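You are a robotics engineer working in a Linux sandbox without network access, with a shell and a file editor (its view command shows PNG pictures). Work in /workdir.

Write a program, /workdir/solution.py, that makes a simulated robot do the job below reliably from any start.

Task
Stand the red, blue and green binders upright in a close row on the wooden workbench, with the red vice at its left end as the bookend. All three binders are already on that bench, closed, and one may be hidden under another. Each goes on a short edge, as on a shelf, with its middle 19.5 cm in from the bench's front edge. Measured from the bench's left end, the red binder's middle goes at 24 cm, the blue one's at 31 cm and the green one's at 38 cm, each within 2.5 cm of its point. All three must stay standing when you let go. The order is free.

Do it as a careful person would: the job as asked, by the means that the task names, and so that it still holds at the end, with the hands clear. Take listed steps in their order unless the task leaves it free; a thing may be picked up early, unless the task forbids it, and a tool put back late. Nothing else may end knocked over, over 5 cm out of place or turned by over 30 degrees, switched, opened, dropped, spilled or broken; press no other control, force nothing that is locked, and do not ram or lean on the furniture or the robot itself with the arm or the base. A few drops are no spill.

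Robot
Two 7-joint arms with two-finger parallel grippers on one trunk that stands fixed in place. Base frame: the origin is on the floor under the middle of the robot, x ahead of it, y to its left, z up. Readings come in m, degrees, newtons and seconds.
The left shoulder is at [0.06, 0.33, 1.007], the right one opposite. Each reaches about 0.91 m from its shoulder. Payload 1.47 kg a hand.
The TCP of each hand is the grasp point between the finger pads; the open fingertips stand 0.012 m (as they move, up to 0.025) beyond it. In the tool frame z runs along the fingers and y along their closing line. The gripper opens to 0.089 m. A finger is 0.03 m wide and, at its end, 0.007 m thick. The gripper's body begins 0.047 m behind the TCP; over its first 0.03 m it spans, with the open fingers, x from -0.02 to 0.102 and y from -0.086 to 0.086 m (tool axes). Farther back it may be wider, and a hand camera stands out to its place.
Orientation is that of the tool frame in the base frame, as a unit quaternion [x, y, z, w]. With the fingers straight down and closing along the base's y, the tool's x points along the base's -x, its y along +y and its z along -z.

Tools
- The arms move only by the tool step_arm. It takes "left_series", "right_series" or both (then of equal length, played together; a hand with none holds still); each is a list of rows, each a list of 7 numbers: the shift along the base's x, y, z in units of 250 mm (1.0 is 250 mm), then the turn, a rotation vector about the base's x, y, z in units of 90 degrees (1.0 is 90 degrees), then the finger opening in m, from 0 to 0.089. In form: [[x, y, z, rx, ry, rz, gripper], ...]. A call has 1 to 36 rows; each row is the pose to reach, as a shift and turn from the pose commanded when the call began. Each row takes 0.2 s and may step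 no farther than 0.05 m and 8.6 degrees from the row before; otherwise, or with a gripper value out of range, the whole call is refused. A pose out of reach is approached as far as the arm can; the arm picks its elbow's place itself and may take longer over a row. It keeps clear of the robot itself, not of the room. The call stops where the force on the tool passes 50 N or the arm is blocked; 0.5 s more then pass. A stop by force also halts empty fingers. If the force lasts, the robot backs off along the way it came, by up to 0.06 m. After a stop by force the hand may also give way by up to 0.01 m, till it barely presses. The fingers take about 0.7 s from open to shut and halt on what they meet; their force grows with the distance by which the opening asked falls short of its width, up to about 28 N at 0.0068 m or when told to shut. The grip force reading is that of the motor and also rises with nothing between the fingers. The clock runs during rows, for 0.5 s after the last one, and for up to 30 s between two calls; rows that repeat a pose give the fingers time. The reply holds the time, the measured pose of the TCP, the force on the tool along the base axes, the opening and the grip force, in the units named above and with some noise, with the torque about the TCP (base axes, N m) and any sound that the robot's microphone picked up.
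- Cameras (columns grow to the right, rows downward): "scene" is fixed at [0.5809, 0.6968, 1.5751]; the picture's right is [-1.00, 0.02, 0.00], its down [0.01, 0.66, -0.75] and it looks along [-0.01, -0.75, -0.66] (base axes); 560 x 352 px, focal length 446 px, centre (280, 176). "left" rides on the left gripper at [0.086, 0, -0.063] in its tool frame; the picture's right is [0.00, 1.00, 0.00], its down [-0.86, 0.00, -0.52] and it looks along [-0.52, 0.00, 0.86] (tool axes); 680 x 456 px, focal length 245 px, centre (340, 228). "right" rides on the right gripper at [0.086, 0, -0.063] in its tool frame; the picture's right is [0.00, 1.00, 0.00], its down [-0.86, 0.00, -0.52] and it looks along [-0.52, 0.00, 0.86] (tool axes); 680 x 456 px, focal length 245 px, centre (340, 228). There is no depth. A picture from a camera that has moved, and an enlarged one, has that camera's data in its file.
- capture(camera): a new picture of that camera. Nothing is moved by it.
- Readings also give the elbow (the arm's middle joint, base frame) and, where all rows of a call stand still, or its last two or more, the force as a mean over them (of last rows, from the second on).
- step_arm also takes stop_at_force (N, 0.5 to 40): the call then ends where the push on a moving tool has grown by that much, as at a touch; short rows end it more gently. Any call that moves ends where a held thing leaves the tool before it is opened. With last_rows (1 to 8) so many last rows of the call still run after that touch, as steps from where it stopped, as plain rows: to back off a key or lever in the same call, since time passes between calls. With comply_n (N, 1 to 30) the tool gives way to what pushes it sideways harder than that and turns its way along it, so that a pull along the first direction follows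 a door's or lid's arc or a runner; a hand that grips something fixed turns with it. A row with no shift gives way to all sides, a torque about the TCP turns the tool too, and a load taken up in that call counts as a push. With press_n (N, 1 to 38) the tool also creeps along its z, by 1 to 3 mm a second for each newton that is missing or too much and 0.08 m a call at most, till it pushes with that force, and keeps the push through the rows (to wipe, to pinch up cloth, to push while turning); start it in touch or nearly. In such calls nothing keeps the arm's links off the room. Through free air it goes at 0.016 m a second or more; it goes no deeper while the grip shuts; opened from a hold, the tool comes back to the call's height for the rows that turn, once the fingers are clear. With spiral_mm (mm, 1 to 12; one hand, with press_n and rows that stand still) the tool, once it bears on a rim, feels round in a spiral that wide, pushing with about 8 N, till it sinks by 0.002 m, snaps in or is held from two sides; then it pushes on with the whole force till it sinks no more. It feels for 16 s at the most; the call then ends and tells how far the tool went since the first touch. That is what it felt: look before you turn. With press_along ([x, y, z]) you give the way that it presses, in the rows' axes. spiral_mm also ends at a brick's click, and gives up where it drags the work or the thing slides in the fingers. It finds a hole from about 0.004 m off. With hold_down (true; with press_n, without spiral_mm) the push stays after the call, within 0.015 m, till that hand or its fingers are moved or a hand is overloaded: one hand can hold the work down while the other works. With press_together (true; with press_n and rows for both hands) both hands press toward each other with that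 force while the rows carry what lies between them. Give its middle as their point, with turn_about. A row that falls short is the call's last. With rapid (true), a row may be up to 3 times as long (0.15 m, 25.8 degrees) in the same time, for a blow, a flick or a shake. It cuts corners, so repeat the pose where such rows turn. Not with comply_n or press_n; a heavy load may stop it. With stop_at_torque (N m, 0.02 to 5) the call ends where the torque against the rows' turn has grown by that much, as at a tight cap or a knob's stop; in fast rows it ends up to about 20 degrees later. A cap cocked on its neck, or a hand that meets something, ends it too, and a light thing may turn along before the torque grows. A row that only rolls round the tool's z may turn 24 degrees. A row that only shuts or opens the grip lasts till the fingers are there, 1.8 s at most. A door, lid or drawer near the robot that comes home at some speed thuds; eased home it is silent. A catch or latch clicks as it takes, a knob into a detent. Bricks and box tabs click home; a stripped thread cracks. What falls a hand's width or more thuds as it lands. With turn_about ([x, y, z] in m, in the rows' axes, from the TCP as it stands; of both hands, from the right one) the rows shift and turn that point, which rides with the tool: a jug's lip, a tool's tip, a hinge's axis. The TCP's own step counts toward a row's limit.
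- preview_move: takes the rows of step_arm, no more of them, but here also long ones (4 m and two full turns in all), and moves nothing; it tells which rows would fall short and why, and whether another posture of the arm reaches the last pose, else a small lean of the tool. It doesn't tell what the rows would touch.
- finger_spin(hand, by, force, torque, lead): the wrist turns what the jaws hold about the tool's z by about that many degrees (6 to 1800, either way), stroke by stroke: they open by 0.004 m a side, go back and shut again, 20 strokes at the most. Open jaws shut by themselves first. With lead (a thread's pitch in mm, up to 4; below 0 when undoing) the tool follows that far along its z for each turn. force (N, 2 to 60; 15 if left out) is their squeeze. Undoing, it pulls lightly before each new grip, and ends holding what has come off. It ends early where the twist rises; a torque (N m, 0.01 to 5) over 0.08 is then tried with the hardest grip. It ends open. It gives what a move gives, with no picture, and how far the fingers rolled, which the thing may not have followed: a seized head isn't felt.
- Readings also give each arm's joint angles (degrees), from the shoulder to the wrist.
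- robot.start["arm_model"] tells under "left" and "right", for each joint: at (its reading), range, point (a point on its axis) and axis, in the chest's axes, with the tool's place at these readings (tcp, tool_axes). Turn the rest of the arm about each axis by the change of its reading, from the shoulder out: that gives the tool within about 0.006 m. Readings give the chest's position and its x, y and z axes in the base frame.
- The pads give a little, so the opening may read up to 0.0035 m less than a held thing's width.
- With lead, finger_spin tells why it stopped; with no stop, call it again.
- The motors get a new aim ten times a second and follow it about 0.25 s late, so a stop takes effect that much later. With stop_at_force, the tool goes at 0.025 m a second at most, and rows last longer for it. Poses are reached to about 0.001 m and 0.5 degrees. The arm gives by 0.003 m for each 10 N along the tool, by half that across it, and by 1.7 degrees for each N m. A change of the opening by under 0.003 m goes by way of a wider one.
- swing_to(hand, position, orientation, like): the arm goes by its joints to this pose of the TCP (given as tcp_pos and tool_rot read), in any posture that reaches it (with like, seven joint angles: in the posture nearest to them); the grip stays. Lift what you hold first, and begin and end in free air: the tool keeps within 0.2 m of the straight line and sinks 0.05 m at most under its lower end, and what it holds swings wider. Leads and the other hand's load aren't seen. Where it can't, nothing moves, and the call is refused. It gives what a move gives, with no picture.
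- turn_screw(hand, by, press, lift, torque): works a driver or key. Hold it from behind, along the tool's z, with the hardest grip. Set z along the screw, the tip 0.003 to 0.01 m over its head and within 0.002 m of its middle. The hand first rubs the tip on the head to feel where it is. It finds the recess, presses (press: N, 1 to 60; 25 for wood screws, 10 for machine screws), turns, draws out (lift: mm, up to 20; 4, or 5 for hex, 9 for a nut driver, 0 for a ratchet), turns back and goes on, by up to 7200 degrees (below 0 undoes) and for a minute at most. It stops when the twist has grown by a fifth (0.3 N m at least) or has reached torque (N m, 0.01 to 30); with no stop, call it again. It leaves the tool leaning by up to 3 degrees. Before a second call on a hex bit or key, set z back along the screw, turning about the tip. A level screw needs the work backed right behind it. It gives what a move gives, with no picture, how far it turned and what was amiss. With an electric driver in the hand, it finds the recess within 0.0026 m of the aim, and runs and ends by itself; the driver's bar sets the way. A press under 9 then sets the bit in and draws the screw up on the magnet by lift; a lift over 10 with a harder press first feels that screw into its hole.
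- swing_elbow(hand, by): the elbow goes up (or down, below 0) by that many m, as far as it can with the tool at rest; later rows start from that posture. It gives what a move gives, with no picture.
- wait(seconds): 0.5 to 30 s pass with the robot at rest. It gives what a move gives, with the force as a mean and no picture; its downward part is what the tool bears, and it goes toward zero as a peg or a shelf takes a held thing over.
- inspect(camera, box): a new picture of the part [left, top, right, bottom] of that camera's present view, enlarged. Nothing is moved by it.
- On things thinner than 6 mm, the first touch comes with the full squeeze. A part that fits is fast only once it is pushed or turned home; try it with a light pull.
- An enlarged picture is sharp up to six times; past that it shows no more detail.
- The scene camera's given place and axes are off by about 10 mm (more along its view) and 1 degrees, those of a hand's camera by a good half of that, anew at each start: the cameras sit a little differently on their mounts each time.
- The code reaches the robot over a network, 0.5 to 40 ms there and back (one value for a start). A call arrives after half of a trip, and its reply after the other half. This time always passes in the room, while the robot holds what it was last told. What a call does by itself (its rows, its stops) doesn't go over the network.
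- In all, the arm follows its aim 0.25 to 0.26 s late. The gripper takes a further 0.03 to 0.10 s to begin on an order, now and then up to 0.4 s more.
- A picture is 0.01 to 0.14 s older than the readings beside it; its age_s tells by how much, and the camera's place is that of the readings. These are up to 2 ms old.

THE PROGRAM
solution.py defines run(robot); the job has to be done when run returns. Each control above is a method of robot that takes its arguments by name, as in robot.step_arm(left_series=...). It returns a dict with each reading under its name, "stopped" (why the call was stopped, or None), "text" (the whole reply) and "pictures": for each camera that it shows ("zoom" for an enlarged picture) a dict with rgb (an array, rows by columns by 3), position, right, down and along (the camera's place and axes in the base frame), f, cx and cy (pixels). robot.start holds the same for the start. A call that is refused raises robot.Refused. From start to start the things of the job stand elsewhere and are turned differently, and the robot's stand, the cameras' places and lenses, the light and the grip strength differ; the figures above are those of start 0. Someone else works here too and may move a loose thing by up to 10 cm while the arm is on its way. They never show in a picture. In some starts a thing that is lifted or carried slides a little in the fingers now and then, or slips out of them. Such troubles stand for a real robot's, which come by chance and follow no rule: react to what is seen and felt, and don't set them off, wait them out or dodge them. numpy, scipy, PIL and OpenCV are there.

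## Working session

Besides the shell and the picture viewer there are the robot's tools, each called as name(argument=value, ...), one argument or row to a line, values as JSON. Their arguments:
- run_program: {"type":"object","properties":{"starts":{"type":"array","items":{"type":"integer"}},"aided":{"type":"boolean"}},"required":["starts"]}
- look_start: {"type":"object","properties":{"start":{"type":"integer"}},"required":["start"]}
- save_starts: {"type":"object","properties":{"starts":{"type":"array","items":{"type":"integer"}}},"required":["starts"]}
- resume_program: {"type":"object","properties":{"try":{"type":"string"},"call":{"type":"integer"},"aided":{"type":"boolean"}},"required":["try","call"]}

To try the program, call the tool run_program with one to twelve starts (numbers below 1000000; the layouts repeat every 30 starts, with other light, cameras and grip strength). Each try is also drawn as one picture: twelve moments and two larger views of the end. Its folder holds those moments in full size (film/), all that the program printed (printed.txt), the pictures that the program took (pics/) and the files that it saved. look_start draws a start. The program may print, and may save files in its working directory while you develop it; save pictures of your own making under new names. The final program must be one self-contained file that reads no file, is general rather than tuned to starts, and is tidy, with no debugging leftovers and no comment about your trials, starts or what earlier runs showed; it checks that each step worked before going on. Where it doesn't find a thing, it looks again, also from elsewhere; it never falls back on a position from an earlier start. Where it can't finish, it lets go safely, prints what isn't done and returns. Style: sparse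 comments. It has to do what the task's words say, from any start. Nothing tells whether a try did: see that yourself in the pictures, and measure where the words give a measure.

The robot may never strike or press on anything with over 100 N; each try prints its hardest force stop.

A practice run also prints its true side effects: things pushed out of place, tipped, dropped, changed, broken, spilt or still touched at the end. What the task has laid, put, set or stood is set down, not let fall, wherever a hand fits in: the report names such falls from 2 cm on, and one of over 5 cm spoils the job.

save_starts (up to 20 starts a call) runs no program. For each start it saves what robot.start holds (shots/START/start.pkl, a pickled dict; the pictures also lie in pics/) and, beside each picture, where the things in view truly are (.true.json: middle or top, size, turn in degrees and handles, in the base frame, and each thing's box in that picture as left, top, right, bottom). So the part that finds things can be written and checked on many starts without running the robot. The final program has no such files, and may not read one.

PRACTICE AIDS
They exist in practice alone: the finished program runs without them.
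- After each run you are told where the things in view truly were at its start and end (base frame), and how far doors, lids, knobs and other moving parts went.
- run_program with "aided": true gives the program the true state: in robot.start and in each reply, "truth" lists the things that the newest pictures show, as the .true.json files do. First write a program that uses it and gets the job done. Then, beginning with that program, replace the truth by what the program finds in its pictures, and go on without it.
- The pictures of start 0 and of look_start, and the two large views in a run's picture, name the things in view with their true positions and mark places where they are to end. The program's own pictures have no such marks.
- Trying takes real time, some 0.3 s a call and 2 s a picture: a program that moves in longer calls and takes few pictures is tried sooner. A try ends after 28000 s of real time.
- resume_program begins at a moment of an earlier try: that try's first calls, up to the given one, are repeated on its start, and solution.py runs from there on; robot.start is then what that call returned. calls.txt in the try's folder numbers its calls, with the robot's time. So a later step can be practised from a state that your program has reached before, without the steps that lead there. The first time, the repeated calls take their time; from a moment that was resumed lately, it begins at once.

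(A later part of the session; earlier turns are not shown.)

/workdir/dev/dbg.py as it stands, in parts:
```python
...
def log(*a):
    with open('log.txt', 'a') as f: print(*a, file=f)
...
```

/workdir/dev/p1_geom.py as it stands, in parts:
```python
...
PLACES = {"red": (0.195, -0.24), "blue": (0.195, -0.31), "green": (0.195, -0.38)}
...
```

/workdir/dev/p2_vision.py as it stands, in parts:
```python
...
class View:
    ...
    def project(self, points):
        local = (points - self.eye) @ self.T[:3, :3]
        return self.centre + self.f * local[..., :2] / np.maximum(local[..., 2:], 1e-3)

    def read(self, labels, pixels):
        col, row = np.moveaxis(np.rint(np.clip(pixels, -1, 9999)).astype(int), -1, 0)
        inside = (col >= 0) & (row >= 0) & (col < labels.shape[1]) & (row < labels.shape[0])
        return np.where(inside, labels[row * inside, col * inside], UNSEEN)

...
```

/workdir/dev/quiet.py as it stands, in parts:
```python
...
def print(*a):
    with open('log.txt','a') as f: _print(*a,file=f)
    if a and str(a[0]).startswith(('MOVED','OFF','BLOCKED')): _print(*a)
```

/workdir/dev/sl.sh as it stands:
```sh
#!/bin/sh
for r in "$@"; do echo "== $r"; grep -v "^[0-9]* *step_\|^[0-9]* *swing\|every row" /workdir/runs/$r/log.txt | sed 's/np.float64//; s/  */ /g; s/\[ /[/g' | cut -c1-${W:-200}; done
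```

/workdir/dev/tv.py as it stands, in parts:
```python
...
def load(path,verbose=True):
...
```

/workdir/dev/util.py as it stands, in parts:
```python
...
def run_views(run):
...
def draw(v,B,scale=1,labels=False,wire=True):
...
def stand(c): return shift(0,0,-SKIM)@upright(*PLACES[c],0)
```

```bash
cd /workdir; W=220 dev/sl.sh 015_start7; grep -n -i "force\|block" runs/015_start22/log.txt | cut -c1-260
```

```text
== 015_start7
BENCH [531 498 900] [0 0 0] [0.001 -0.002 0. ] 8.5
REFRESH 2 2.8 red [70 -319 25] [0 0 0] err [0 1 0] | blue [60 -604 75] [180 0 180] err [0 1 0] | green? [60 -604 25] [180 0 180] err [-10 11 0]
PLAN ('Push', 'blue', 'right', (65,), 0.089) 0.4
REFRESH 1 0.2 red [70 -319 25] [0 0 0] err [0 1 0] | blue [60 -603 75] [-180 0 -180] err [0 2 0] | green? [60 -604 25] [180 0 180] err [-10 11 0]
REFRESH 2 0.3 red [70 -318 25] [0 0 0] err [0 2 0] | blue [18 -603 75] [180 0 -180] err [0 1 0] | green [70 -613 25] [-180 0 -180] err [0 2 0]
PLAN ('Carry', 'red', 'right', (0, 0), 0.089) 0.1
REFRESH 1 0.2 red [70 -318 25] [0 0 0] err [0 2 0] | blue [18 -603 75] [180 0 180] err [0 1 0] | green [70 -612 25] [180 0 180] err [0 3 0]
TRACK red exp [70 -319 25] [0 0 0] got [70 -318 25] [0 0 0] ('err [0 2 0]', (0.96)) 0.0
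TRACK red exp [70 -319 147] [0 0 90] got [69 -319 147] [0 0 90] ('err [-1 1 1]', (0.92)) 0.1
TRACK red exp [70 -239 148] [0 0 90] got [69 -239 147] [0 1 90] ('err [-1 1 0]', (0.9)) 0.1
TRACK red exp [196 -241 146] [0 0 90] got [195 -241 146] [0 0 90] ('err [0 2 1]', (0.64)) 0.1
REFRESH 2 0.4 red [195 -242 145] [0 0 90] err [0 2 0] | blue [18 -604 75] [180 0 180] err [0 2 0] | green [70 -613 25] [180 0 180] err [0 2 0]
PLAN ('Carry', 'blue', 'right', (0.07, 0), 0.089) 0.1
REFRESH 1 0.2 red [196 -243 145] [0 0 90] err [1 1 0] | blue [18 -604 75] [180 0 -180] err [0 2 0] | green [69 -613 25] [180 0 -180] err [-1 2 0]
TRACK blue exp [17 -603 75] [180 0 180] got [18 -604 75] [180 0 180] ('err [0 2 0]', (0.94)) 0.1
TRACK blue exp [90 -605 231] [-180 -25 90] got [101 -605 226] [-180 -24 90] ('err [9 2 -4]', (0.43)) 0.1
TRACK blue exp [121 -398 183] [-179 -25 90] got [131 -398 178] [-179 -26 90] ('err [20 2 -9]', (0.6)) 0.1
TRACK blue exp [51 -399 151] [180 1 90] got [27 -399 148] [180 -1 90] ('err [-1 2 1]', (0.92)) 0.4
TRACK blue exp [50 -312 145] [180 -1 91] got [51 -312 146] [180 0 91] ('err [-1 2 1]', (0.87)) 0.1
TRACK blue exp [195 -310 145] [-180 0 90] got None 0.4
REFRESH 2 0.3 red [196 -242 145] [-1 0 90] err [0 1 0] | blue [194 -309 145] [1 0 90] err [-2 2 0] | green [70 -613 25] [180 0 -180] err [0 2 0]
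PLAN ('Carry', 'green', 'right', (0, 0), 0.089) 0.1
REFRESH 1 0.3 red [196 -243 145] [-1 0 90] err [0 0 0] | blue [195 -311 145] [0 0 90] err [-1 0 0] | green [69 -614 25] [-180 0 180] err [-1 1 0]
REFRESH 2 0.4 red [196 -242 145] [-1 0 90] err [0 1 0] | blue [194 -309 145] [0 0 90] err [-2 2 0] | green [70 -613 25] [180 0 180] err [0 2 0]
PLAN ('Carry', 'green', 'right', (0, 0), 0.089) 0.1
REFRESH 1 0.2 red [196 -243 145] [-1 0 90] err [0 0 0] | blue [195 -311 145] [0 0 90] err [-1 0 0] | green [69 -614 25] [-180 0 -180] err [-1 1 0]
TRACK green exp [69 -614 26] [180 0 180] got [70 -613 26] [-180 0 180] ('err [0 2 1]', (0.93)) 0.1
TRACK green exp [71 -614 148] [-180 0 90] got [70 -614 142] [-180 0 90] ('err [-1 3 -4]', (0.5)) 0.1
TRACK green exp [70 -381 148] [180 0 90] got None 0.3
TRACK green exp [194 -379 145] [-180 0 90] got [211 -379 147] [-180 0 90] ('err [16 2 2]', (0.63)) 0.0
REFRESH 2 4.6 red [196 -242 145] [-1 0 90] err [0 1 0] | blue [195 -311 145] [0 0 90] err [-1 0 0] | green [179 -378 145] [0 0 90] err [-1 3 0]
PLAN ('Carry', 'green', 'right', (0, 0), 0.062) 0.1
REFRESH 1 0.2 red [196 -242 145] [-1 0 90] err [0 1 0] | blue [195 -311 145] [0 0 90] err [-1 0 0] | green [180 -381 145] [0 0 90] err [0 0 0]
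TRACK green exp [177 -379 146] [0 0 90] got [180 -379 147] [0 0 90] ('err [0 2 2]', (0.79)) 0.1
TRACK green exp [181 -378 147] [0 0 90] got [184 -378 147] [0 0 90] ('err [1 2 1]', (0.79)) 0.1
TRACK green exp [177 -378 146] [0 0 90] got [180 -378 147] [0 0 90] ('err [-1 2 2]', (0.79)) 0.1
TRACK green exp [196 -382 146] [0 0 90] got [199 -382 146] [0 0 90] ('err [0 2 1]', (0.5)) 0.0
REFRESH 2 3.2 red [196 -242 145] [-1 0 90] err [0 1 0] | blue? [195 -311 145] [0 0 90] err [-17 -1 0] | green [198 -382 145] [-1 0 90] err [-1 2 0]
REFRESH 3 0.6 red [195 -242 145] [-1 0 90] err [-1 1 0] | blue [212 -309 145] [2 0 90] err [0 1 0] | green [198 -382 145] [-1 0 90] err [-1 2 0]
PLAN None 0.4
35:42   step_ r 82.8 [ 102 -240  144] [ 0 -1  0] F [-1.5, -0.6, -2.4] w 0.0499 q [  37   33   27   98 -120   75  128] stopped in row 6 (right hand): the force on the tool changed by as muc 
59:66   step_ r 130.0 [ 102 -308  215] [1 0 0] F [-0.4, 0.5, -1.8] w 0.0498 q [  33   15   22  108 -115   63  127] stopped in row 4 (right hand): the force on the tool changed by as muc 
72:79   step_ r 153.7 [ -25 -543   25] [-15   0 -90] F [-0.3, -0.4, 0.1] w 0.0501 q [-39 -66  94 153 -84  23  76] stopped in row 1 (right hand): the force on the tool passed its limit  ['stops so far: 1, the hardest at 50 N']
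80:87   step_ r 168.8 [ 102 -380  216] [ 0 15  0] F [-1.9, -0.7, 0.3] w 0.0501 q [-59 -39  82 117 -63   8 106] stopped in row 5 (right hand): the force on the tool changed by as muc ['stops so far: 1, the hardest at 50 N']
```

```bash
cd /workdir; W=220 dev/sl.sh 015_start4 | tail -22
```

```text
TRACK red exp [69 -238 148] [0 0 90] got [69 -238 147] [0 1 90] ('err [-1 1 0]', (0.93)) 0.1
TRACK red exp [196 -239 147] [0 0 90] got [198 -239 147] [0 1 90] ('err [1 1 0]', (0.55)) 0.1
REFRESH 2 0.4 red [195 -239 145] [-1 0 90] err [-1 1 0] | blue [17 -605 75] [0 0 0] err [0 0 0] | green [70 -614 25] [0 0 0] err [0 1 0]
PLAN ('Carry', 'blue', 'right', (0.07, 0), 0.089) 0.1
REFRESH 1 0.2 red [196 -240 145] [0 0 90] err [0 0 0] | blue [18 -605 75] [0 0 0] err [1 0 0] | green [70 -615 25] [0 0 0] err [0 0 0]
TRACK blue exp [20 -604 75] [1 0 0] got [17 -605 75] [1 0 0] ('err [0 0 0]', (0.9)) 0.1
TRACK blue exp [86 -604 230] [0 26 90] got [83 -604 231] [0 25 90] ('err [0 1 1]', (0.93)) 0.1
TRACK blue exp [125 -399 188] [0 24 90] got [118 -399 181] [0 26 90] ('err [0 0 0]', (0.87)) 0.1
TRACK blue exp [55 -401 147] [0 -1 90] got [53 -401 146] [0 0 90] ('err [0 0 1]', (0.9)) 0.1
TRACK blue exp [46 -312 146] [-1 0 90] got [46 -312 146] [-1 0 90] ('err [0 1 1]', (0.77)) 0.1
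TRACK blue exp [197 -310 147] [0 1 90] got None 0.4
REFRESH 2 0.3 red [196 -239 145] [-1 0 90] err [0 1 0] | blue [195 -308 145] [0 0 90] err [-1 2 0] | green [70 -614 25] [0 0 0] err [0 1 0]
PLAN ('Carry', 'green', 'right', (0, 0), 0.089) 0.1
REFRESH 1 0.3 red [196 -240 145] [-1 0 90] err [0 0 0] | blue? [195 -308 145] [0 0 90] err [-1 2 0] | green [71 -615 25] [0 0 0] err [1 0 0]
TRACK green exp [70 -615 25] [0 0 0] got [71 -615 25] [0 0 0] ('err [1 0 0]', (0.9)) 0.1
TRACK green exp [69 -615 147] [0 -1 90] got [69 -615 145] [0 0 90] ('err [1 -1 0]', (0.92)) 0.1
TRACK green exp [70 -379 148] [0 0 90] got [69 -379 147] [0 1 90] ('err [-1 0 0]', (0.79)) 0.1
TRACK green exp [195 -382 147] [0 0 90] got None 0.3
REFRESH 2 3.4 red [196 -239 145] [-1 0 90] err [0 1 0] | blue? [195 -308 145] [0 0 90] err [-1 1 0] | green [193 -380 145] [0 0 90] err [-2 0 0]
REFRESH 3 5.7 red [196 -239 145] [-1 0 90] err [0 1 0] | blue? [195 -308 145] [0 0 90] err [-1 1 0] | green [193 -381 145] [0 0 90] err [-2 -1 0]
REFRESH 4 7.4 red [196 -239 145] [-1 0 90] err [0 1 0] | blue? [195 -308 145] [0 0 90] err [-1 1 0] | green [193 -380 145] [0 0 90] err [-2 0 0]
PLAN None 0.4
```

```bash
cd /workdir; sed -n 66,82p runs/015_start22/log.txt | cut -c1-260; echo; grep -n "" runs/015_start7/log.txt | sed -n '64,150p' | sed 's/np.float64//; s/  */ /g; s/\[ /[/g' | cut -c1-210; cat dev/replay.py; cat dev/util.py
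```

```text
74   preview right_series right hand would fall short: row 3 (row 3: the arm would meet the robot's body; short by 0.05 m and 0.0 degrees; another posture of the arm reaches th
75   preview right_series every row is in reach
PLAN ('Carry', 'green', 'right', (0.07, -15), 0.089) 0.3
76   step_ r 148.3 [ -81 -528   25] [-15   0 -90] F [0.0, -0.3, 0.2] w 0.0888 q [-19 -86 101 164 -20  14  30]  
REFRESH 1 0.2 red [ 197 -241  145] [-1  0 90] err [1 0 0] | blue [ 195 -309  145] [ 0  0 90] err [ 0 -1  0] | green [  71 -615   25] [0 0 0] err [1 0 0]
78   step_ r 152.7 [ -22 -544   26] [-15   0 -90] F [0.1, 0.6, 0.2] w 0.0888 q [-40 -67  94 152 -84  23  77]  
79   step_ r 153.7 [ -25 -543   25] [-15   0 -90] F [-0.3, -0.4, 0.1] w 0.0501 q [-39 -66  94 153 -84  23  76] stopped in row 1 (right hand): the force on the tool passed its limit  ['stops so far: 1, the hardest at 50 N']
TRACK green exp [  68 -613   25] [0 0 0] got [  71 -615   25] [0 0 0] ('err [1 0 0]', np.float64(0.93)) 0.1
81   step_ r 159.8 [ -22 -615  217] [ 0 15  0] F [-1.1, -0.6, -1.9] w 0.0501 q [-34 -59  31 160 -71 -22  92]  ['stops so far: 1, the hardest at 50 N']
TRACK green exp [  71 -615  147] [ 0  0 90] got [  73 -615  147] [ 0  0 90] ('err [0 2 1]', np.float64(0.94)) 0.0
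83   step_ r 164.1 [ -23 -379  217] [ 0 15  0] F [-0.7, -0.3, -4.9] w 0.0501 q [-23 -42  64 134 -56  18 101]  ['stops so far: 1, the hardest at 50 N']
TRACK green exp [  70 -379  147] [ 0  0 90] got [  73 -379  147] [ 0  0 90] ('err [1 1 2]', np.float64(0.89)) 0.1
85   step_ r 167.0 [ 102 -380  216] [ 0 15  0] F [1.2, 0.0, -2.9] w 0.0501 q [-59 -39  83 117 -63   8 106]  ['stops so far: 1, the hardest at 50 N']
TRACK green exp [ 195 -380  147] [ 0  0 90] got None  0.3
87   step_ r 168.8 [ 102 -380  216] [ 0 15  0] F [-1.9, -0.7, 0.3] w 0.0501 q [-59 -39  82 117 -63   8 106] stopped in row 5 (right hand): the force on the tool changed by as muc ['stops so far: 1, the hardest at 50 N']
88   step_ r 170.5 [ 101 -380  216] [ 0 15  0] F [-3.2, -0.6, 0.3] w 0.0594 q [-59 -38  83 117 -63   8 105]  ['stops so far: 1, the hardest at 50 N']
89   step_ r 172.1 [  44 -381  231] [ 0 15  0] F [-0.2, 0.2, 0.1] w 0.0594 q [-40 -37  71 125 -60  14 101]  ['stops so far: 1, the hardest at 50 N']

64:71 step_ r 136.9 [42 -311 213] [0 -2 0] F [-0.2, -0.3, 0.7] w 0.0591 q [27 35 44 92 -123 80 117] 
65:72 step_ r 138.6 [-81 -311 300] [1 -2 0] F [-0.7, 0.3, -0.6] w 0.0591 q [30 20 51 99 -110 86 111] 
66:73 step_ r 144.1 [-75 -837 438] [27 45 36] F [0.7, -0.2, -0.3] w 0.0884 q [30 -38 -24 103 2 69 13] 
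67:74 swing r 145.1 [-77 -836 436] [27 45 36] F [-0.3, 0.0, -0.4] w 0.0884 q [14 -34 -17 103 13 70 6] 
68:REFRESH 2 0.3 red [196 -242 145] [-1 0 90] err [0 1 0] | blue [194 -309 145] [1 0 90] err [-2 2 0] | green [70 -613 25] [180 0 -180] err [0 2 0]
69:77 preview right_series every row is in reach
70:PLAN ('Carry', 'green', 'right', (0, 0), 0.089) 0.1
71:78 step_ r 151.5 [-83 -613 25] [0 0 -90] F [-0.4, 0.4, -0.6] w 0.0884 q [-34 -104 105 166 -7 -23 27] 
72:REFRESH 1 0.3 red [196 -243 145] [-1 0 90] err [0 0 0] | blue [195 -311 145] [0 0 90] err [-1 0 0] | green [69 -614 25] [-180 0 180] err [-1 1 0]
73:80 step_ r 153.0 [-67 -612 24] [0 0 -90] F [0.1, -0.1, 0.3] w 0.0884 q [-39 -105 104 164 -6 -26 26] ["right hand out of reach, approached as far as the arm can: row 1 (row 1: the arm would meet the robot's b
74:81 step_ r 154.9 [-120 -614 24] [0 0 -90] F [0.6, 0.2, -0.5] w 0.0884 q [-22 -105 98 168 -42 -17 54] ["right hand out of reach, approached as far as the arm can: row 4 (row 4: the arm would meet the robot's 
75:82 step_ r 156.2 [-119 -615 126] [0 0 -90] F [0.5, 1.1, -0.2] w 0.0884 q [-31 -103 70 168 -59 -25 45] 
76:83 step_ r 161.3 [-79 -835 435] [27 45 36] F [0.8, -0.6, 0.0] w 0.0884 q [34 -40 -25 104 -2 69 17] 
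77:84 swing r 162.5 [-76 -836 437] [27 45 36] F [0.8, 0.4, -0.1] w 0.0884 q [14 -34 -17 104 13 70 6] 
78:REFRESH 2 0.4 red [196 -242 145] [-1 0 90] err [0 1 0] | blue [194 -309 145] [0 0 90] err [-2 2 0] | green [70 -613 25] [180 0 180] err [0 2 0]
79:87 preview right_series every row is in reach
80:PLAN ('Carry', 'green', 'right', (0, 0), 0.089) 0.1
81:88 step_ r 169.7 [-84 -612 25] [0 0 -90] F [-0.5, 0.9, -0.3] w 0.0884 q [18 1 36 160 -124 79 74] 
82:REFRESH 1 0.2 red [196 -243 145] [-1 0 90] err [0 0 0] | blue [195 -311 145] [0 0 90] err [-1 0 0] | green [69 -614 25] [-180 0 -180] err [-1 1 0]
83:90 step_ r 173.1 [-24 -614 26] [0 0 -90] F [0.8, 0.4, -0.9] w 0.0884 q [13 8 31 153 -135 78 73] 
84:91 step_ r 174.6 [-24 -614 25] [0 0 -90] F [0.2, 0.0, -0.1] w 0.0499 q [14 8 31 153 -135 79 73] 
85:TRACK green exp [69 -614 26] [180 0 180] got [70 -613 26] [-180 0 180] ('err [0 2 1]', (0.93)) 0.1
86:93 step_ r 180.2 [-22 -614 148] [0 0 0] F [-0.8, -1.8, 2.1] w 0.0521 q [18 -17 22 151 -129 53 151] 
87:TRACK green exp [71 -614 148] [-180 0 90] got [70 -614 142] [-180 0 90] ('err [-1 3 -4]', (0.5)) 0.1
88:95 step_ r 184.4 [-23 -381 148] [0 0 0] F [1.3, -3.2, 3.2] w 0.0516 q [33 20 34 115 -114 79 132] 
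89:TRACK green exp [70 -381 148] [180 0 90] got None 0.3
90:97 step_ r 187.5 [101 -379 145] [0 0 0] F [0.3, -0.5, -0.6] w 0.05 q [28 32 28 98 -124 68 129] 
91:TRACK green exp [194 -379 145] [-180 0 90] got [211 -379 147] [-180 0 90] ('err [16 2 2]', (0.63)) 0.0
92:99 step_ r 188.9 [86 -379 146] [1 0 0] F [1.5, -0.4, -3.9] w 0.05 q [28 30 29 101 -123 69 130] 
93:100 step_ r 190.3 [86 -379 146] [0 0 0] F [-0.1, 0.0, -2.5] w 0.05 q [28 30 29 101 -123 69 129] stopped in row 5 (right hand): the force on the tool changed by as muc 
94:101 step_ r 192.1 [86 -379 145] [0 0 0] F [0.0, -0.9, 0.6] w 0.0589 q [28 30 29 101 -123 69 129] 
95:102 step_ r 193.6 [27 -381 146] [0 1 0] F [0.3, -0.3, 0.6] w 0.0589 q [31 24 31 110 -118 74 131] 
96:103 step_ r 195.3 [-80 -381 244] [0 1 0] F [-1.1, 0.3, -0.4] w 0.0589 q [34 5 37 116 -102 75 122] 
97:104 step_ r 200.2 [-77 -836 437] [28 44 36] F [-0.1, 0.1, -0.1] w 0.0888 q [47 -44 -30 104 -13 70 24] 
98:105 swing r 201.7 [-76 -836 436] [27 45 36] F [-1.2, 0.3, 0.3] w 0.0888 q [14 -34 -16 104 13 70 6] 
99:REFRESH 2 4.6 red [196 -242 145] [-1 0 90] err [0 1 0] | blue [195 -311 145] [0 0 90] err [-1 0 0] | green [179 -378 145] [0 0 90] err [-1 3 0]
100:108 preview right_series every row is in reach
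101:PLAN ('Carry', 'green', 'right', (0, 0), 0.062) 0.1
102:109 step_ r 213.2 [25 -379 144] [0 0 0] F [0.2, 0.1, 0.8] w 0.0615 q [31 24 31 110 -118 75 131] 
103:REFRESH 1 0.2 red [196 -242 145] [-1 0 90] err [0 1 0] | blue [195 -311 145] [0 0 90] err [-1 0 0] | green [180 -381 145] [0 0 90] err [0 0 0]
104:111 step_ r 216.6 [84 -378 147] [0 0 0] F [-2.4, 0.8, 1.5] w 0.0618 q [29 30 28 101 -123 70 129] 
105:112 step_ r 217.9 [84 -379 146] [0 0 0] F [-3.0, -0.3, 0.0] w 0.0501 q [29 30 28 101 -123 70 129] 
106:TRACK green exp [177 -379 146] [0 0 90] got [180 -379 147] [0 0 90] ('err [0 2 2]', (0.79)) 0.1
107:114 step_ r 221.2 [88 -378 147] [0 0 0] F [0.1, -0.7, -2.3] w 0.0501 q [29 30 28 100 -123 70 129] 
108:TRACK green exp [181 -378 147] [0 0 90] got [184 -378 147] [0 0 90] ('err [1 2 1]', (0.79)) 0.1
109:116 step_ r 223.2 [84 -379 147] [0 0 0] F [-1.2, 1.5, 0.1] w 0.0501 q [29 30 28 101 -123 69 129] 
110:TRACK green exp [177 -378 146] [0 0 90] got [180 -378 147] [0 0 90] ('err [-1 2 2]', (0.79)) 0.1
111:118 step_ r 224.9 [103 -381 146] [0 0 0] F [-1.6, 0.1, -0.6] w 0.0501 q [28 32 28 98 -124 68 129] 
112:TRACK green exp [196 -382 146] [0 0 90] got [199 -382 146] [0 0 90] ('err [0 2 1]', (0.5)) 0.0
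113:120 step_ r 226.9 [103 -381 146] [0 0 0] F [-0.1, 0.1, 0.1] w 0.0501 q [29 32 28 98 -124 69 129] stopped in row 7 (right hand): the force on the tool changed by as muc 
114:121 step_ r 229.0 [102 -380 145] [0 0 0] F [0.8, 1.0, 0.2] w 0.0588 q [29 32 28 98 -124 69 129] 
115:122 step_ r 230.5 [42 -380 145] [0 0 0] F [-0.9, 0.8, 0.4] w 0.0588 q [31 26 30 107 -120 74 131] 
116:123 step_ r 232.2 [-80 -382 244] [0 0 0] F [0.0, 0.0, -0.5] w 0.0588 q [35 6 37 116 -103 76 122] 
117:124 step_ r 237.3 [-75 -834 436] [28 45 37] F [0.0, -0.3, -0.1] w 0.0892 q [47 -43 -30 104 -12 70 24] 
118:125 swing r 238.7 [-77 -836 436] [27 45 36] F [-1.1, -0.1, 0.3] w 0.0892 q [14 -35 -16 104 13 70 6] 
119:REFRESH 2 3.2 red [196 -242 145] [-1 0 90] err [0 1 0] | blue? [195 -311 145] [0 0 90] err [-17 -1 0] | green [198 -382 145] [-1 0 90] err [-1 2 0]
120:128 step_ l 243.9 [-14 -222 395] [-11 43 -16] F [-0.8, 0.9, 0.2] w 0.0888 q [14 -30 -6 113 0 50 13] 
121:130 step_ l 245.9 [-77 -64 438] [-27 45 -37] F [0.2, -1.2, -0.5] w 0.0888 q [20 -32 -32 96 12 76 -3] 
122:REFRESH 3 0.6 red [195 -242 145] [-1 0 90] err [-1 1 0] | blue [212 -309 145] [2 0 90] err [0 1 0] | green [198 -382 145] [-1 0 90] err [-1 2 0]
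123:PLAN None 0.4
exec(''.join(open('/workdir/dev/'+f).read() for f in('p1_geom.py','p2_vision.py','p3_plan.py','util.py')))
def replay(run,only_bad=True):
    get,ns=run_views(run); cache={}
    def V(i):
        if i not in cache: cache[i]=get(ns[i])
        return cache[i]
    n=bad=0
    for kind,idx,c,B,a,r,truth in pickle.load(open(f'/workdir/runs/{run}/calls.pkl','rb')):
        if c=='green' and a[0] is not None and lies_on(B.get('blue',shift(Z*-1)),a[0]) and len(idx)==1: continue
        S=Search([V(i) for i in idx],c,B); t=time.time()
        T=getattr(S,kind)(*a); t=time.time()-t
        err=None if T is None or not truth else min((T[:3,3]-p for p in truth),key=norm)
        n+=1
        if T is None or (err is not None and norm(err)>0.005) or not only_bad:
            bad+=1
            F,met=S.fit(a[0],a[0]) if kind=='track' else S.settle(a[0],a[0])
            print(run,kind,[ns[i] for i in idx],c,a[1:],'exp',(a[0][:3,3]*1000).round(),'->',None if T is None else (err*1000).round() if err is not None else desc(T),'met',met.round(2),S.edges(F,3).expected,'spill',S.spills(F),round(t,1))
    print(run,n,bad)
if __name__=='__main__':
    for r in sys.argv[1:]: replay(r)
import pickle,sys,time,glob,json,re
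from PIL import Image
import numpy as np
np.set_printoptions(precision=4,suppress=True,linewidth=200)
def pic(png):
    d=json.load(open(png[:-4]+'.json')); d['rgb']=np.asarray(Image.open(png).convert('RGB')); return d
PAL=np.array([[150,150,150],[0,0,0],[220,180,110],[255,0,0],[0,0,255],[0,220,0],[255,255,255]],np.uint8)
def desc(T):
    return None if T is None else f"{T[:3,3].round(4)} zyx {Rotation.from_matrix(T[:3,:3]).as_euler('ZYX',degrees=True).round(1)}"
def run_views(run):
    bench,cs=pickle.load(open(f'/workdir/runs/{run}/calib.pkl','rb'))
    cams={}
    for h,(e,w) in cs.items():
        c=Camera.__new__(Camera); c.error,c.wood=e,w; cams[h]=c
    def get(n):
        f=glob.glob(f'/workdir/runs/{run}/pics/{n:03d}_*.png')[0]
        p=pic(f); v=View(cams[f.split('_')[-1][:-4]],p); v.place(bench); v.rgb=p['rgb']; return v
    return get,[int(f.split('/')[-1][:3]) for f in sorted(glob.glob(f'/workdir/runs/{run}/pics/*.png')) if '/000_' not in f]
def draw(v,B,scale=1,labels=False,wire=True):
    im=cv2.resize((PAL[v.labels] if labels else v.rgb).copy(),None,fx=scale,fy=scale,interpolation=cv2.INTER_NEAREST if labels else cv2.INTER_CUBIC)
    P=lambda p:tuple(int(x) for x in np.rint(np.clip((p+0.5)*scale-0.5,-5000,5000)))
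    for c,T in B.items():
        q=v.project(Box(T).corners())
        if wire:
          for i in range(8):
            for k in (1,2,4):
                if not i&k: cv2.line(im,P(q[i]),P(q[i|k]),(255,255,0),1)
        e=Search([v],c,B).edges(T,3)
        for _,pts,pix,n,run in e.parts:
            for p in pix: cv2.circle(im,P(p),1,(0,255,255),-1)
    return im
def stand(c): return shift(0,0,-SKIM)@upright(*PLACES[c],0)
```

```bash
cd /workdir; for r in runs/014_* runs/015_*; do echo "== $r"; grep -A2 "^PLAN ('Carry" $r/log.txt | grep -v "^--\|REFRESH" | sed 's/  */ /g; s/\[ /[/g; s/F \[.*\] w/w/' | cut -c1-110 | paste - - ; grep -c "would fall" $r/log.txt; done
python3 - <<'E'
import pickle,numpy as np
np.set_printoptions(precision=3,suppress=True)
for kind,idx,c,B,a,r,truth in pickle.load(open('runs/015_start7/calls.pkl','rb'))[-22:]:
    print(kind,idx,c,[ (p*1000).round() for p in truth])
s=pickle.load(open('shots/0/start.pkl','rb'))
print([ (j['range']) for j in s['arm_model']['right']['joints']] if 'joints' in s['arm_model']['right'] else s['arm_model']['right'])
E
```

```text
== runs/014_start2
PLAN ('Carry', 'red', 'right', (0, 0), 0.089) 0.1	31 step_ r 68.5 [-82 -320 26] [0 0 -90] w 0.0888 q [54 38 29 110 -109 97 52] 
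PLAN ('Carry', 'blue', 'right', (0.07, 0), 0.089) 0.1	51 step_ r 107.6 [-138 -538 73] [0 0 -90] w 0.0891 q [-5 -89 95 165 -5 11 10] 
PLAN ('Carry', 'green', 'right', (0, 0), 0.089) 0.1	75 step_ r 154.6 [-83 -615 24] [0 0 -90] w 0.089 q [18 -4 48 165 -113 81 76] 
0
== runs/014_start5
PLAN ('Carry', 'red', 'right', (0, 0), 0.089) 0.1	20 step_ r 43.8 [-84 -320 26] [0 0 -90] w 0.0889 q [22 35 45 125 -126 95 53] 
PLAN ('Carry', 'blue', 'right', (0.07, 0), 0.089) 0.1	51 step_ r 111.9 [-133 -536 75] [0 0 -90] w 0.0887 q [12 -18 38 164 -124 63 72] 
PLAN ('Carry', 'green', 'right', (0, 0), 0.089) 0.1	75 step_ r 160.4 [-84 -617 25] [0 0 -90] w 0.0888 q [26 -3 2 165 -151 74 82] 
0
== runs/015_start0
PLAN ('Carry', 'red', 'right', (0, 0), 0.089) 0.1	31 step_ r 64.5 [-84 -319 24] [0 0 -90] w 0.0889 q [48 42 25 103 -118 88 49] 
PLAN ('Carry', 'blue', 'right', (0.07, 0), 0.089) 0.1	51 step_ r 103.1 [-133 -535 73] [-1 0 -90] w 0.0886 q [-34 -60 88 145 -97 24 78] 
PLAN ('Carry', 'green', 'right', (0, 0), 0.089) 0.1	75 step_ r 150.8 [-82 -615 24] [0 0 -90] w 0.0888 q [18 7 27 154 -133 78 73] 
0
== runs/015_start1
PLAN ('Carry', 'red', 'right', (0, 0), 0.089) 0.1	31 step_ r 66.7 [-82 -318 25] [0 0 -90] w 0.0888 q [48 32 33 121 -110 97 56] 
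PLAN ('Carry', 'blue', 'right', (0.07, 0), 0.089) 0.1	51 step_ r 104.2 [-135 -533 75] [0 0 -90] w 0.0887 q [13 -35 66 165 -88 55 63] 
PLAN ('Carry', 'green', 'right', (0, 0), 0.089) 0.1	78 step_ r 156.1 [-84 -615 25] [0 0 -90] w 0.0888 q [14 -15 47 173 -117 73 80] 
0
== runs/015_start22
PLAN ('Carry', 'red', 'right', (0, 0), 0.089) 0.1	31 step_ r 64.0 [-83 -317 25] [0 0 -90] w 0.0889 q [48 26 31 130 -109 95 60] 
PLAN ('Carry', 'blue', 'right', (0.07, 0), 0.089) 0.1	51 step_ r 102.5 [-135 -533 74] [0 0 -90] w 0.0887 q [34 -34 43 174 -94 62 62] 
PLAN ('Carry', 'green', 'right', (0.07, -15), 0.089) 0.3	76 step_ r 148.3 [-81 -528 25] [-15 0 -90] w 0.0888 q [-19 -86 101 164 -20 14 30] 
1
== runs/015_start3
PLAN ('Carry', 'red', 'right', (0, 0), 0.089) 0.1	31 step_ r 64.6 [-84 -317 25] [0 0 -90] w 0.0888 q [46 33 29 118 -114 92 55] 
PLAN ('Carry', 'blue', 'right', (0.07, 0), 0.089) 0.1	51 step_ r 103.7 [-136 -532 74] [0 0 -90] w 0.0888 q [8 -21 59 161 -105 63 68] 
PLAN ('Carry', 'green', 'right', (0, 0), 0.089) 0.1	75 step_ r 152.3 [-83 -614 25] [0 0 -90] w 0.0885 q [-4 -7 51 167 -131 74 80] 
0
== runs/015_start4
PLAN ('Carry', 'red', 'right', (0, 0), 0.089) 0.1	31 step_ r 64.1 [-83 -318 26] [0 0 -90] w 0.0888 q [48 26 24 128 -113 89 60] 
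PLAN ('Carry', 'blue', 'right', (0.07, 0), 0.089) 0.1	51 step_ r 102.4 [-137 -537 76] [1 0 -90] w 0.089 q [-1 -44 64 169 -108 41 77] 
PLAN ('Carry', 'green', 'right', (0, 0), 0.089) 0.1	76 step_ r 150.7 [-81 -613 25] [0 0 -90] w 0.0889 q [29 -10 8 173 -142 76 81] 
0
== runs/015_start7
PLAN ('Carry', 'red', 'right', (0, 0), 0.089) 0.1	31 step_ r 63.0 [-82 -318 25] [0 0 -90] w 0.0888 q [-57 -65 112 107 -62 37 48] 
PLAN ('Carry', 'blue', 'right', (0.07, 0), 0.089) 0.1	51 step_ r 100.4 [-134 -533 75] [0 0 -90] w 0.0889 q [-21 -90 89 159 -31 0 30] 
PLAN ('Carry', 'green', 'right', (0, 0), 0.089) 0.1	78 step_ r 151.5 [-83 -613 25] [0 0 -90] w 0.0884 q [-34 -104 105 166 -7 -23 27] 
PLAN ('Carry', 'green', 'right', (0, 0), 0.089) 0.1	88 step_ r 169.7 [-84 -612 25] [0 0 -90] w 0.0884 q [18 1 36 160 -124 79 74] 
PLAN ('Carry', 'green', 'right', (0, 0), 0.062) 0.1	109 step_ r 213.2 [25 -379 144] [0 0 0] w 0.0615 q [31 24 31 110 -118 75 131] 
0
== runs/015_start8
PLAN ('Carry', 'red', 'right', (0, 0), 0.089) 0.1	31 step_ r 64.0 [-84 -320 25] [0 0 -90] w 0.0888 q [32 38 38 115 -124 92 51] 
PLAN ('Carry', 'blue', 'right', (0.07, 0), 0.089) 0.1	51 step_ r 107.9 [-135 -533 75] [-1 0 -90] w 0.0888 q [-35 -101 88 162 -32 -20 34] 
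PLAN ('Carry', 'green', 'right', (0, 0), 0.089) 0.1	75 step_ r 153.5 [-84 -615 25] [0 0 -90] w 0.0888 q [-58 -99 111 164 19 -43 5] 
0
locate [32] red [array([ 196., -243.,  145.]), array([ 196., -311.,  145.]), array([  70., -615.,   25.])]
locate [32] green [array([ 196., -243.,  145.]), array([ 196., -311.,  145.]), array([  70., -615.,   25.])]
track [33] green [array([ 196., -243.,  145.]), array([ 196., -311.,  145.]), array([  70., -615.,   25.])]
track [34] green [array([ 196., -243.,  145.]), array([ 196., -311.,  145.]), array([  71., -617.,  146.])]
track [35] green [array([ 196., -243.,  145.]), array([ 196., -311.,  145.]), array([  71., -384.,  146.])]
track [36] green [array([ 196., -243.,  145.]), array([ 196., -311.,  145.]), array([ 195., -381.,  145.])]
locate [37, 38] green [array([ 196., -243.,  145.]), array([ 196., -311.,  145.]), array([ 180., -381.,  145.])]
locate [37, 38] blue [array([ 196., -243.,  145.]), array([ 196., -311.,  145.]), array([ 180., -381.,  145.])]
locate [37, 38] red [array([ 196., -243.,  145.]), array([ 196., -311.,  145.]), array([ 180., -381.,  145.])]
locate [39] blue [array([ 196., -243.,  145.]), array([ 196., -311.,  145.]), array([ 180., -381.,  145.])]
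locate [39] red [array([ 196., -243.,  145.]), array([ 196., -311.,  145.]), array([ 180., -381.,  145.])]
locate [39] green [array([ 196., -243.,  145.]), array([ 196., -311.,  145.]), array([ 180., -381.,  145.])]
track [40] green [array([ 196., -243.,  145.]), array([ 212., -310.,  145.]), array([ 180., -381.,  145.])]
track [41] green [array([ 196., -243.,  145.]), array([ 212., -310.,  145.]), array([ 183., -380.,  146.])]
track [42] green [array([ 196., -243.,  145.]), array([ 212., -310.,  145.]), array([ 181., -380.,  145.])]
track [43] green [array([ 196., -243.,  145.]), array([ 212., -310.,  145.]), array([ 199., -384.,  145.])]
locate [44, 45] green [array([ 196., -243.,  145.]), array([ 212., -310.,  145.]), array([ 199., -384.,  145.])]
locate [44, 45] blue [array([ 196., -243.,  145.]), array([ 212., -310.,  145.]), array([ 199., -384.,  145.])]
locate [44, 45] red [array([ 196., -243.,  145.]), array([ 212., -310.,  145.]), array([ 199., -384.,  145.])]
locate [44, 45, 46] blue [array([ 196., -243.,  145.]), array([ 212., -310.,  145.]), array([ 199., -384.,  145.])]
locate [44, 45, 46] red [array([ 196., -243.,  145.]), array([ 212., -310.,  145.]), array([ 199., -384.,  145.])]
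locate [44, 45, 46] green [array([ 196., -243.,  145.]), array([ 212., -310.,  145.]), array([ 199., -384.,  145.])]
{'at': [41.13, -13.45, 3.63, 85.96, 0.89, 107.46, -135.09], 'range': [[-175.0, 175.0], [-116.0, 118.0], [-175.0, 175.0], [-3.0, 181.0], [-175.0, 175.0], [-95.0, 178.0], [-175.0, 175.0]], 'point': [[0.06, -0.33, 0.0], [0.06, -0.33, 0.0], [0.0087, -0.3748, 0.285], [0.0449, -0.3388, 0.2972], [0.2588, -0.1236, 0.4739], [0.2588, -0.1236, 0.4739], [0.3126, -0.07, 0.3769]], 'axis': [[0.0, 0.0, 1.0], [-0.6578, 0.7532, 0.0], [-0.1752, -0.153, 0.9726], [-0.7029, 0.7111, -0.0147], [0.6753, 0.6737, 0.3001], [-0.7063, 0.7079, 0.0], [0.0, 0.0001, -1.0]], 'slides': [False, False, False, False, False, False, False], 'tcp': [0.3126, -0.0699, 0.2271], 'tool_axes': [[-1.0, -0.0004, 0.0], [-0.0004, 1.0, 0.0001], [0.0, 0.0001, -1.0]]}
```

```bash
cd /workdir; python3 dev/replay.py 015_start7 015_start4 015_start22 015_start0 015_start1 015_start3 015_start8 2>&1 | cut -c1-200
```

```text
015_start7 locate [21, 23] green (True,) exp [  60. -604.   25.] -> None met 0.0 [28.  1.  6.] spill False 3.2
015_start7 track [73] blue () exp [  90. -605.  231.] -> [ 9.  2. -4.] met 0.43 [56. 72. 12.] spill False 0.1
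015_start7 track [77] blue () exp [ 121. -398.  183.] -> [20.  2. -9.] met 0.6 [51. 47. 12.] spill False 0.1
015_start7 track [86] blue () exp [ 195. -310.  145.] -> None met 0.05 [29. 38. 12.] spill False 0.5
015_start7 track [117] green () exp [  71. -614.  148.] -> [-1.  3. -4.] met 0.5 [56. 36.  0.] spill False 0.1
015_start7 track [120] green () exp [  70. -381.  148.] -> None met 0.0 [44. 38.  0.] spill False 0.4
015_start7 track [122] green () exp [ 194. -379.  145.] -> [16.  2.  2.] met 0.63 [28. 27.  9.] spill False 0.1
015_start7 locate [154, 155] blue (True,) exp [ 195. -311.  145.] -> None met 0.38 [56.  6.  0.] spill False 3.9
015_start7 57 8
015_start4 locate [21, 23] green (True,) exp [  60. -605.   25.] -> None met 0.0 [28.  2. 12.] spill False 3.7
015_start4 track [83] blue () exp [ 197. -310.  147.] -> None met 0.17 [29. 18.  0.] spill False 0.4
015_start4 locate [96] blue (False,) exp [ 195. -308.  145.] -> None met 0.08 [29. 38.  0.] spill False 0.1
015_start4 track [107] green () exp [ 195. -382.  147.] -> None met 0.16 [29. 38.  0.] spill False 0.4
015_start4 locate [115, 116] blue (True,) exp [ 195. -308.  145.] -> None met 0.08 [57. 40.  0.] spill False 3.3
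015_start4 locate [115, 116, 119] blue (True,) exp [ 195. -308.  145.] -> None met 0.25 [85. 84.  0.] spill False 5.1
015_start4 locate [115, 116, 119, 123] blue (True,) exp [ 195. -308.  145.] -> None met 0.28 [114. 120.   0.] spill False 8.1
015_start4 44 7
015_start22 locate [21, 23] green (True,) exp [  60. -605.   25.] -> None met 0.0 [28.  2. 12.] spill False 3.2
015_start22 track [108] green () exp [ 195. -380.  147.] -> None met 0.14 [29. 27.  0.] spill False 0.4
015_start22 38 2
015_start0 locate [21, 23] green (True,) exp [  59. -607.   25.] -> None met 0.0 [28.  2. 12.] spill False 3.0
015_start0 track [81] blue () exp [ 195. -308.  146.] -> None met 0.13 [28. 20.  0.] spill False 0.4
015_start0 locate [95] blue (False,) exp [ 195. -309.  145.] -> None met 0.44 [29. 39.  0.] spill False 0.1
015_start0 track [105] green () exp [ 195. -380.  148.] -> None met 0.18 [29. 38.  0.] spill False 0.4
015_start0 38 4
015_start1 locate [21, 23] green (True,) exp [  60. -605.   25.] -> None met 0.0 [28.  2. 12.] spill False 3.6
015_start1 track [52] red () exp [ 195. -240.  147.] -> [-0.  3.  4.] met 0.77 [56. 56.  0.] spill False 0.1
015_start1 track [72] blue () exp [  90. -605.  232.] -> [ 7.  3. -1.] met 0.43 [56. 72. 12.] spill False 0.1
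015_start1 track [75] blue () exp [ 122. -400.  183.] -> [16.  2. -5.] met 0.63 [48. 46. 12.] spill False 0.1
015_start1 track [85] blue () exp [ 193. -309.  147.] -> None met 0.05 [29. 38.  6.] spill False 0.4
015_start1 locate [99] blue (False,) exp [ 194. -312.  145.] -> None met 0.19 [29. 32.  0.] spill False 0.1
015_start1 track [105] green () exp [  71. -614.  147.] -> [-0.  5.  3.] met 0.93 [53. 60.  0.] spill False 0.1
015_start1 track [109] green () exp [ 194. -379.  147.] -> None met 0.05 [29. 38.  6.] spill False 0.2
015_start1 locate [118, 119] blue (True,) exp [ 194. -312.  145.] -> None met 0.18 [57. 23.  0.] spill False 3.5
015_start1 41 9
015_start3 locate [21, 23] green (True,) exp [  60. -605.   25.] -> None met 0.0 [28.  2. 12.] spill False 3.2
015_start3 track [81] blue () exp [ 196. -311.  146.] -> None met 0.38 [29. 39.  0.] spill False 0.4
015_start3 track [105] green () exp [ 195. -380.  147.] -> None met 0.31 [29. 17.  0.] spill False 0.4
015_start3 38 3
015_start8 locate [21, 23] green (True,) exp [  59. -605.   25.] -> None met 0.0 [28.  2. 12.] spill False 3.4
015_start8 locate [98] blue (False,) exp [ 193. -303.  145.] -> None met 0.39 [29. 36.  0.] spill False 0.1
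015_start8 locate [117, 118] blue (True,) exp [ 193. -303.  145.] -> None met 0.37 [57. 39.  0.] spill False 3.6
015_start8 41 3
```

```bash
cd /workdir; cat > dev/v1.py <<'E'
exec(''.join(open('/workdir/dev/'+f).read() for f in('p1_geom.py','p2_vision.py','p3_plan.py','util.py')))
get,ns=run_views('015_start4')
B={c:stand(c) for c in PLACES}
ims=[]
for n in (115,116,119,123):
    v=get(n); c=v.project(np.array([0.195,-0.31,0.16])).astype(int)
    x0=np.clip(c[0]-110,0,680-220); y0=np.clip(c[1]-110,0,456-220)
    for lab in (0,1):
        im=draw(v,B,2,labels=lab,wire=False) if lab else cv2.resize(v.rgb,None,fx=2,fy=2,interpolation=cv2.INTER_CUBIC)
        ims.append(im[2*y0:2*y0+440,2*x0:2*x0+440])
Image.fromarray(np.vstack([np.hstack(ims[0::2]),np.hstack(ims[1::2])])).save('/tmp/a.png')
E
python3 dev/v1.py
```

```text
(no output)
```

View /tmp/a.png

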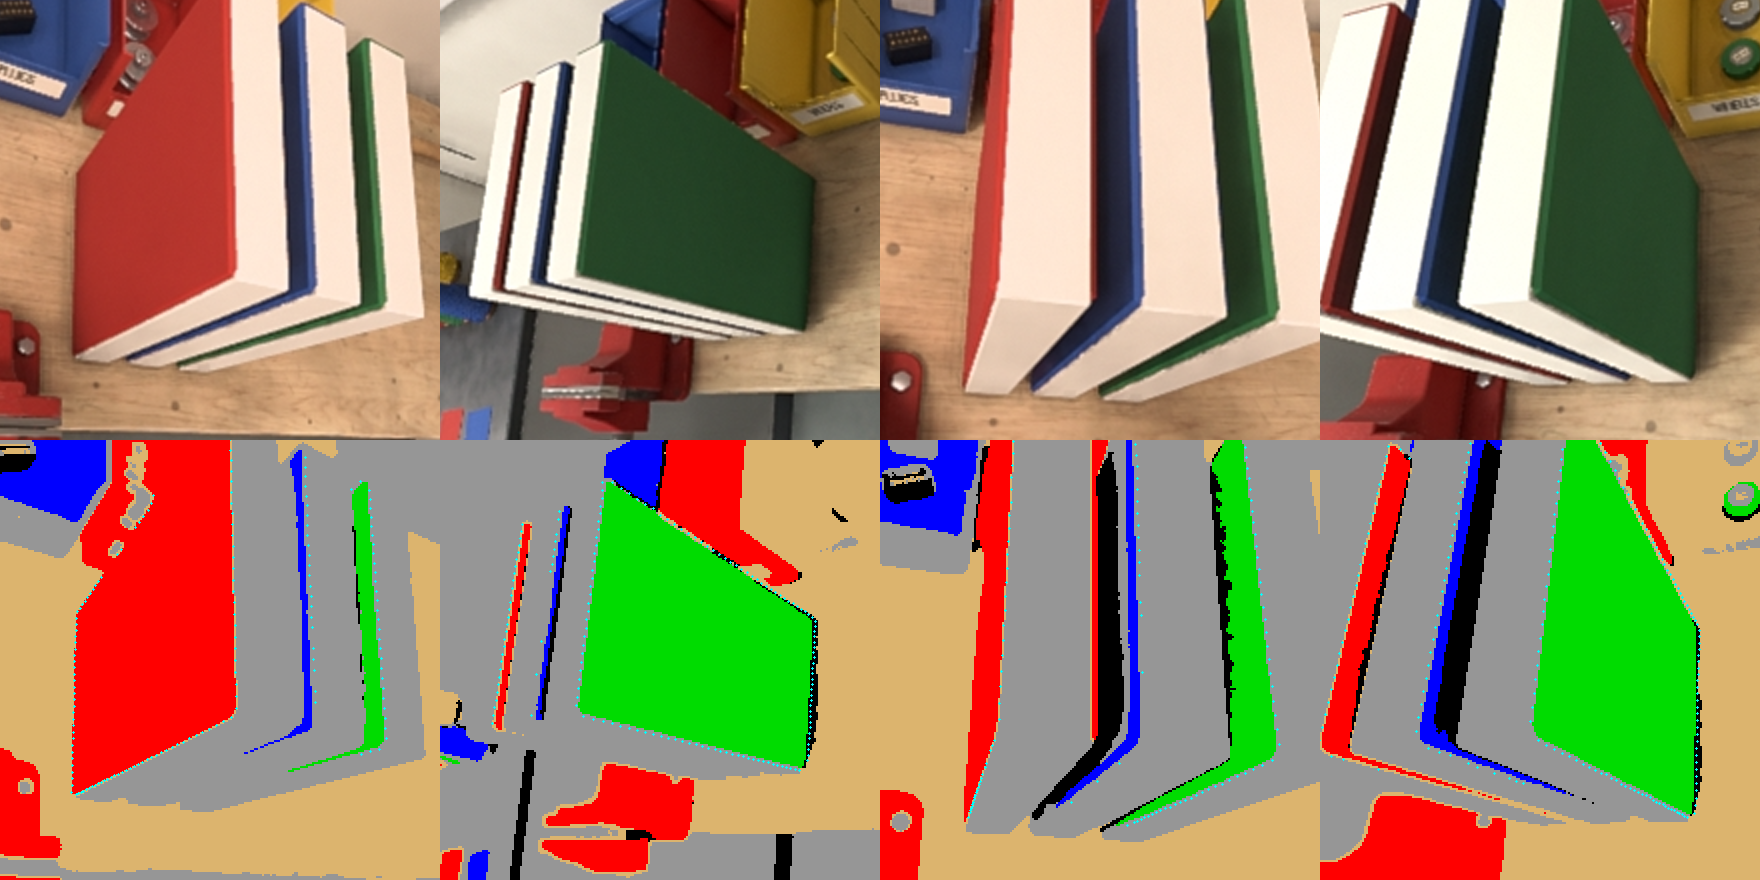

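```bash
cd /workdir; cat dev/tv.py; python3 - <<'E'
import glob,json,numpy as np,cv2
from PIL import Image
np.set_printoptions(precision=2,suppress=True,linewidth=200)
for r in sorted(glob.glob('runs/01[345]_*'))+sorted(glob.glob('runs/009_*')):
    fs=[f for f in sorted(glob.glob(r+'/pics/*.png')) if '/000_' not in f]
    out=[]
    for h in ('left','right'):
        f=[f for f in fs if h in f]
        if not f: continue
        rgb=cv2.GaussianBlur(np.asarray(Image.open(f[0]).convert('RGB')),(0,0),1.5)+4.0
        rgb=rgb.reshape(-1,3); w=np.log(rgb[:,0]/rgb[:,2]); k=(w>-0.3)&(w<0.7)&(rgb[:,0]>60); rgb,w=rgb[k],w[k]
        t=0.22
        for _ in range(8): t=0.4*np.median(w[w<t])+0.6*np.median(w[w>=t])
        c=np.median(rgb[w<t]/rgb[w<t][:,1:2],0); wd=np.median(rgb[w>=t]/rgb[w>=t][:,1:2],0)
        out.append(f"{c} wood/grey {wd/c} {np.median(rgb[w<t,1]):.0f} {np.median(rgb[w>=t,1]):.0f}")
    print(r[5:].ljust(13),*out)
E
```

```text
exec(open('/workdir/dev/p1_geom.py').read()+open('/workdir/dev/p2_vision.py').read()+open('/workdir/dev/util.py').read())
def load(path,verbose=True):
    X0,Y0,v=pickle.load(open(path,'rb'))
    cams={h:Camera(p['rgb']) for h,p in v[:2]}
    views=[View(cams[h],p) for h,p in v]
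    t=time.time()
    bench=find_bench(views[:2])
    if verbose: print(path,'rough',bench[:2,3]-(X0,Y0),np.degrees(bench[1,0]).round(1),round(time.time()-t,1))
    for w in views: w.place(bench)
    B={}
    for c in PLACES:
        t=time.time()
        T=Search(views[:2],c,B).rough()
        if verbose: print('  ',c,desc(T),round(time.time()-t,1))
        if T is not None: B[c]=T
    t=time.time()
    bench=calibrate(views,list(cams.values()),bench,B)
    rim=bench_edges(views,[Box(T) for T in B.values()],3)
    print('  bench err',bench[:2,3]-(X0,Y0),np.degrees(bench[1,0]).round(2),rim.met(np.eye(4)).round(2),round(time.time()-t,1))
    for c in ('red','blue','green'):
        t=time.time()
        S=Search([views[4],views[7]],c,B)
        T=S.locate(B.get(c,shift(0,0,-0.05)@B['blue']),True)
        if verbose: print('  ',c,desc(T),T is not None and S.fit(T,T)[1].round(2),round(time.time()-t,1))
    return views,cams,bench,B
if __name__=='__main__':
    for f in sorted(glob.glob('/workdir/runs/008_*/views.pkl')): load(f)
013_start0   
013_start2   
013_start22  
013_start3   
013_start5   
014_start2    [0.99 1.   0.99] wood/grey [1.17 1.   0.81] 109 151 [1.   1.   0.97] wood/grey [1.2 1.  0.8] 96 120
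014_start5    [0.99 1.   0.96] wood/grey [1.19 1.   0.8 ] 97 148 [0.91 1.   0.99] wood/grey [1.21 1.   0.8 ] 106 148
015_start0    [1.01 1.   0.94] wood/grey [1.18 1.   0.81] 96 158 [1.   1.   0.95] wood/grey [1.2 1.  0.8] 103 143
015_start1    [0.96 1.   0.99] wood/grey [1.16 1.   0.82] 135 195 [0.99 1.   1.  ] wood/grey [1.15 1.   0.82] 148 166
015_start22   [0.99 1.   0.93] wood/grey [1.17 1.   0.8 ] 106 154 [0.98 1.   0.91] wood/grey [1.2 1.  0.8] 108 156
015_start3    [1.01 1.   0.98] wood/grey [1.16 1.   0.81] 115 176 [0.96 1.   0.99] wood/grey [1.18 1.   0.81] 126 166
015_start4    [1.1  1.   0.92] wood/grey [1.17 1.   0.8 ] 98 154 [0.99 1.   0.95] wood/grey [1.2 1.  0.8] 109 156
015_start7    [0.93 1.   0.99] wood/grey [1.18 1.   0.81] 103 147 [0.98 1.   0.94] wood/grey [1.2 1.  0.8] 117 164
015_start8    [0.93 1.   0.98] wood/grey [1.19 1.   0.8 ] 109 167 [0.98 1.   0.96] wood/grey [1.2 1.  0.8] 108 154
009_start107  [0.99 1.   0.95] wood/grey [1.17 1.   0.8 ] 104 154 [0.98 1.   0.93] wood/grey [1.2 1.  0.8] 105 145
009_start118  [1.02 1.   0.95] wood/grey [1.18 1.   0.8 ] 96 128 [0.98 1.   0.97] wood/grey [1.19 1.   0.8 ] 107 134
009_start41   [1.02 1.   0.94] wood/grey [1.18 1.   0.8 ] 109 172 [1.   1.   0.94] wood/grey [1.19 1.   0.8 ] 124 182
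009_start52   [1.01 1.   0.96] wood/grey [1.17 1.   0.8 ] 97 140 [1.02 1.   0.96] wood/grey [1.19 1.   0.8 ] 106 146
009_start63   [0.99 1.   0.99] wood/grey [1.18 1.   0.8 ] 108 158 [0.95 1.   0.98] wood/grey [1.2 1.  0.8] 118 151
009_start74   [0.98 1.   0.96] wood/grey [1.18 1.   0.8 ] 110 173 [0.98 1.   0.95] wood/grey [1.21 1.   0.8 ] 100 142
009_start85   [0.96 1.   0.99] wood/grey [1.17 1.   0.82] 118 181 [0.95 1.   0.95] wood/grey [1.2  1.   0.81] 118 170
009_start96   [1.   1.   0.93] wood/grey [1.18 1.   0.8 ] 95 139 [0.96 1.   0.95] wood/grey [1.21 1.   0.8 ] 99 135
```

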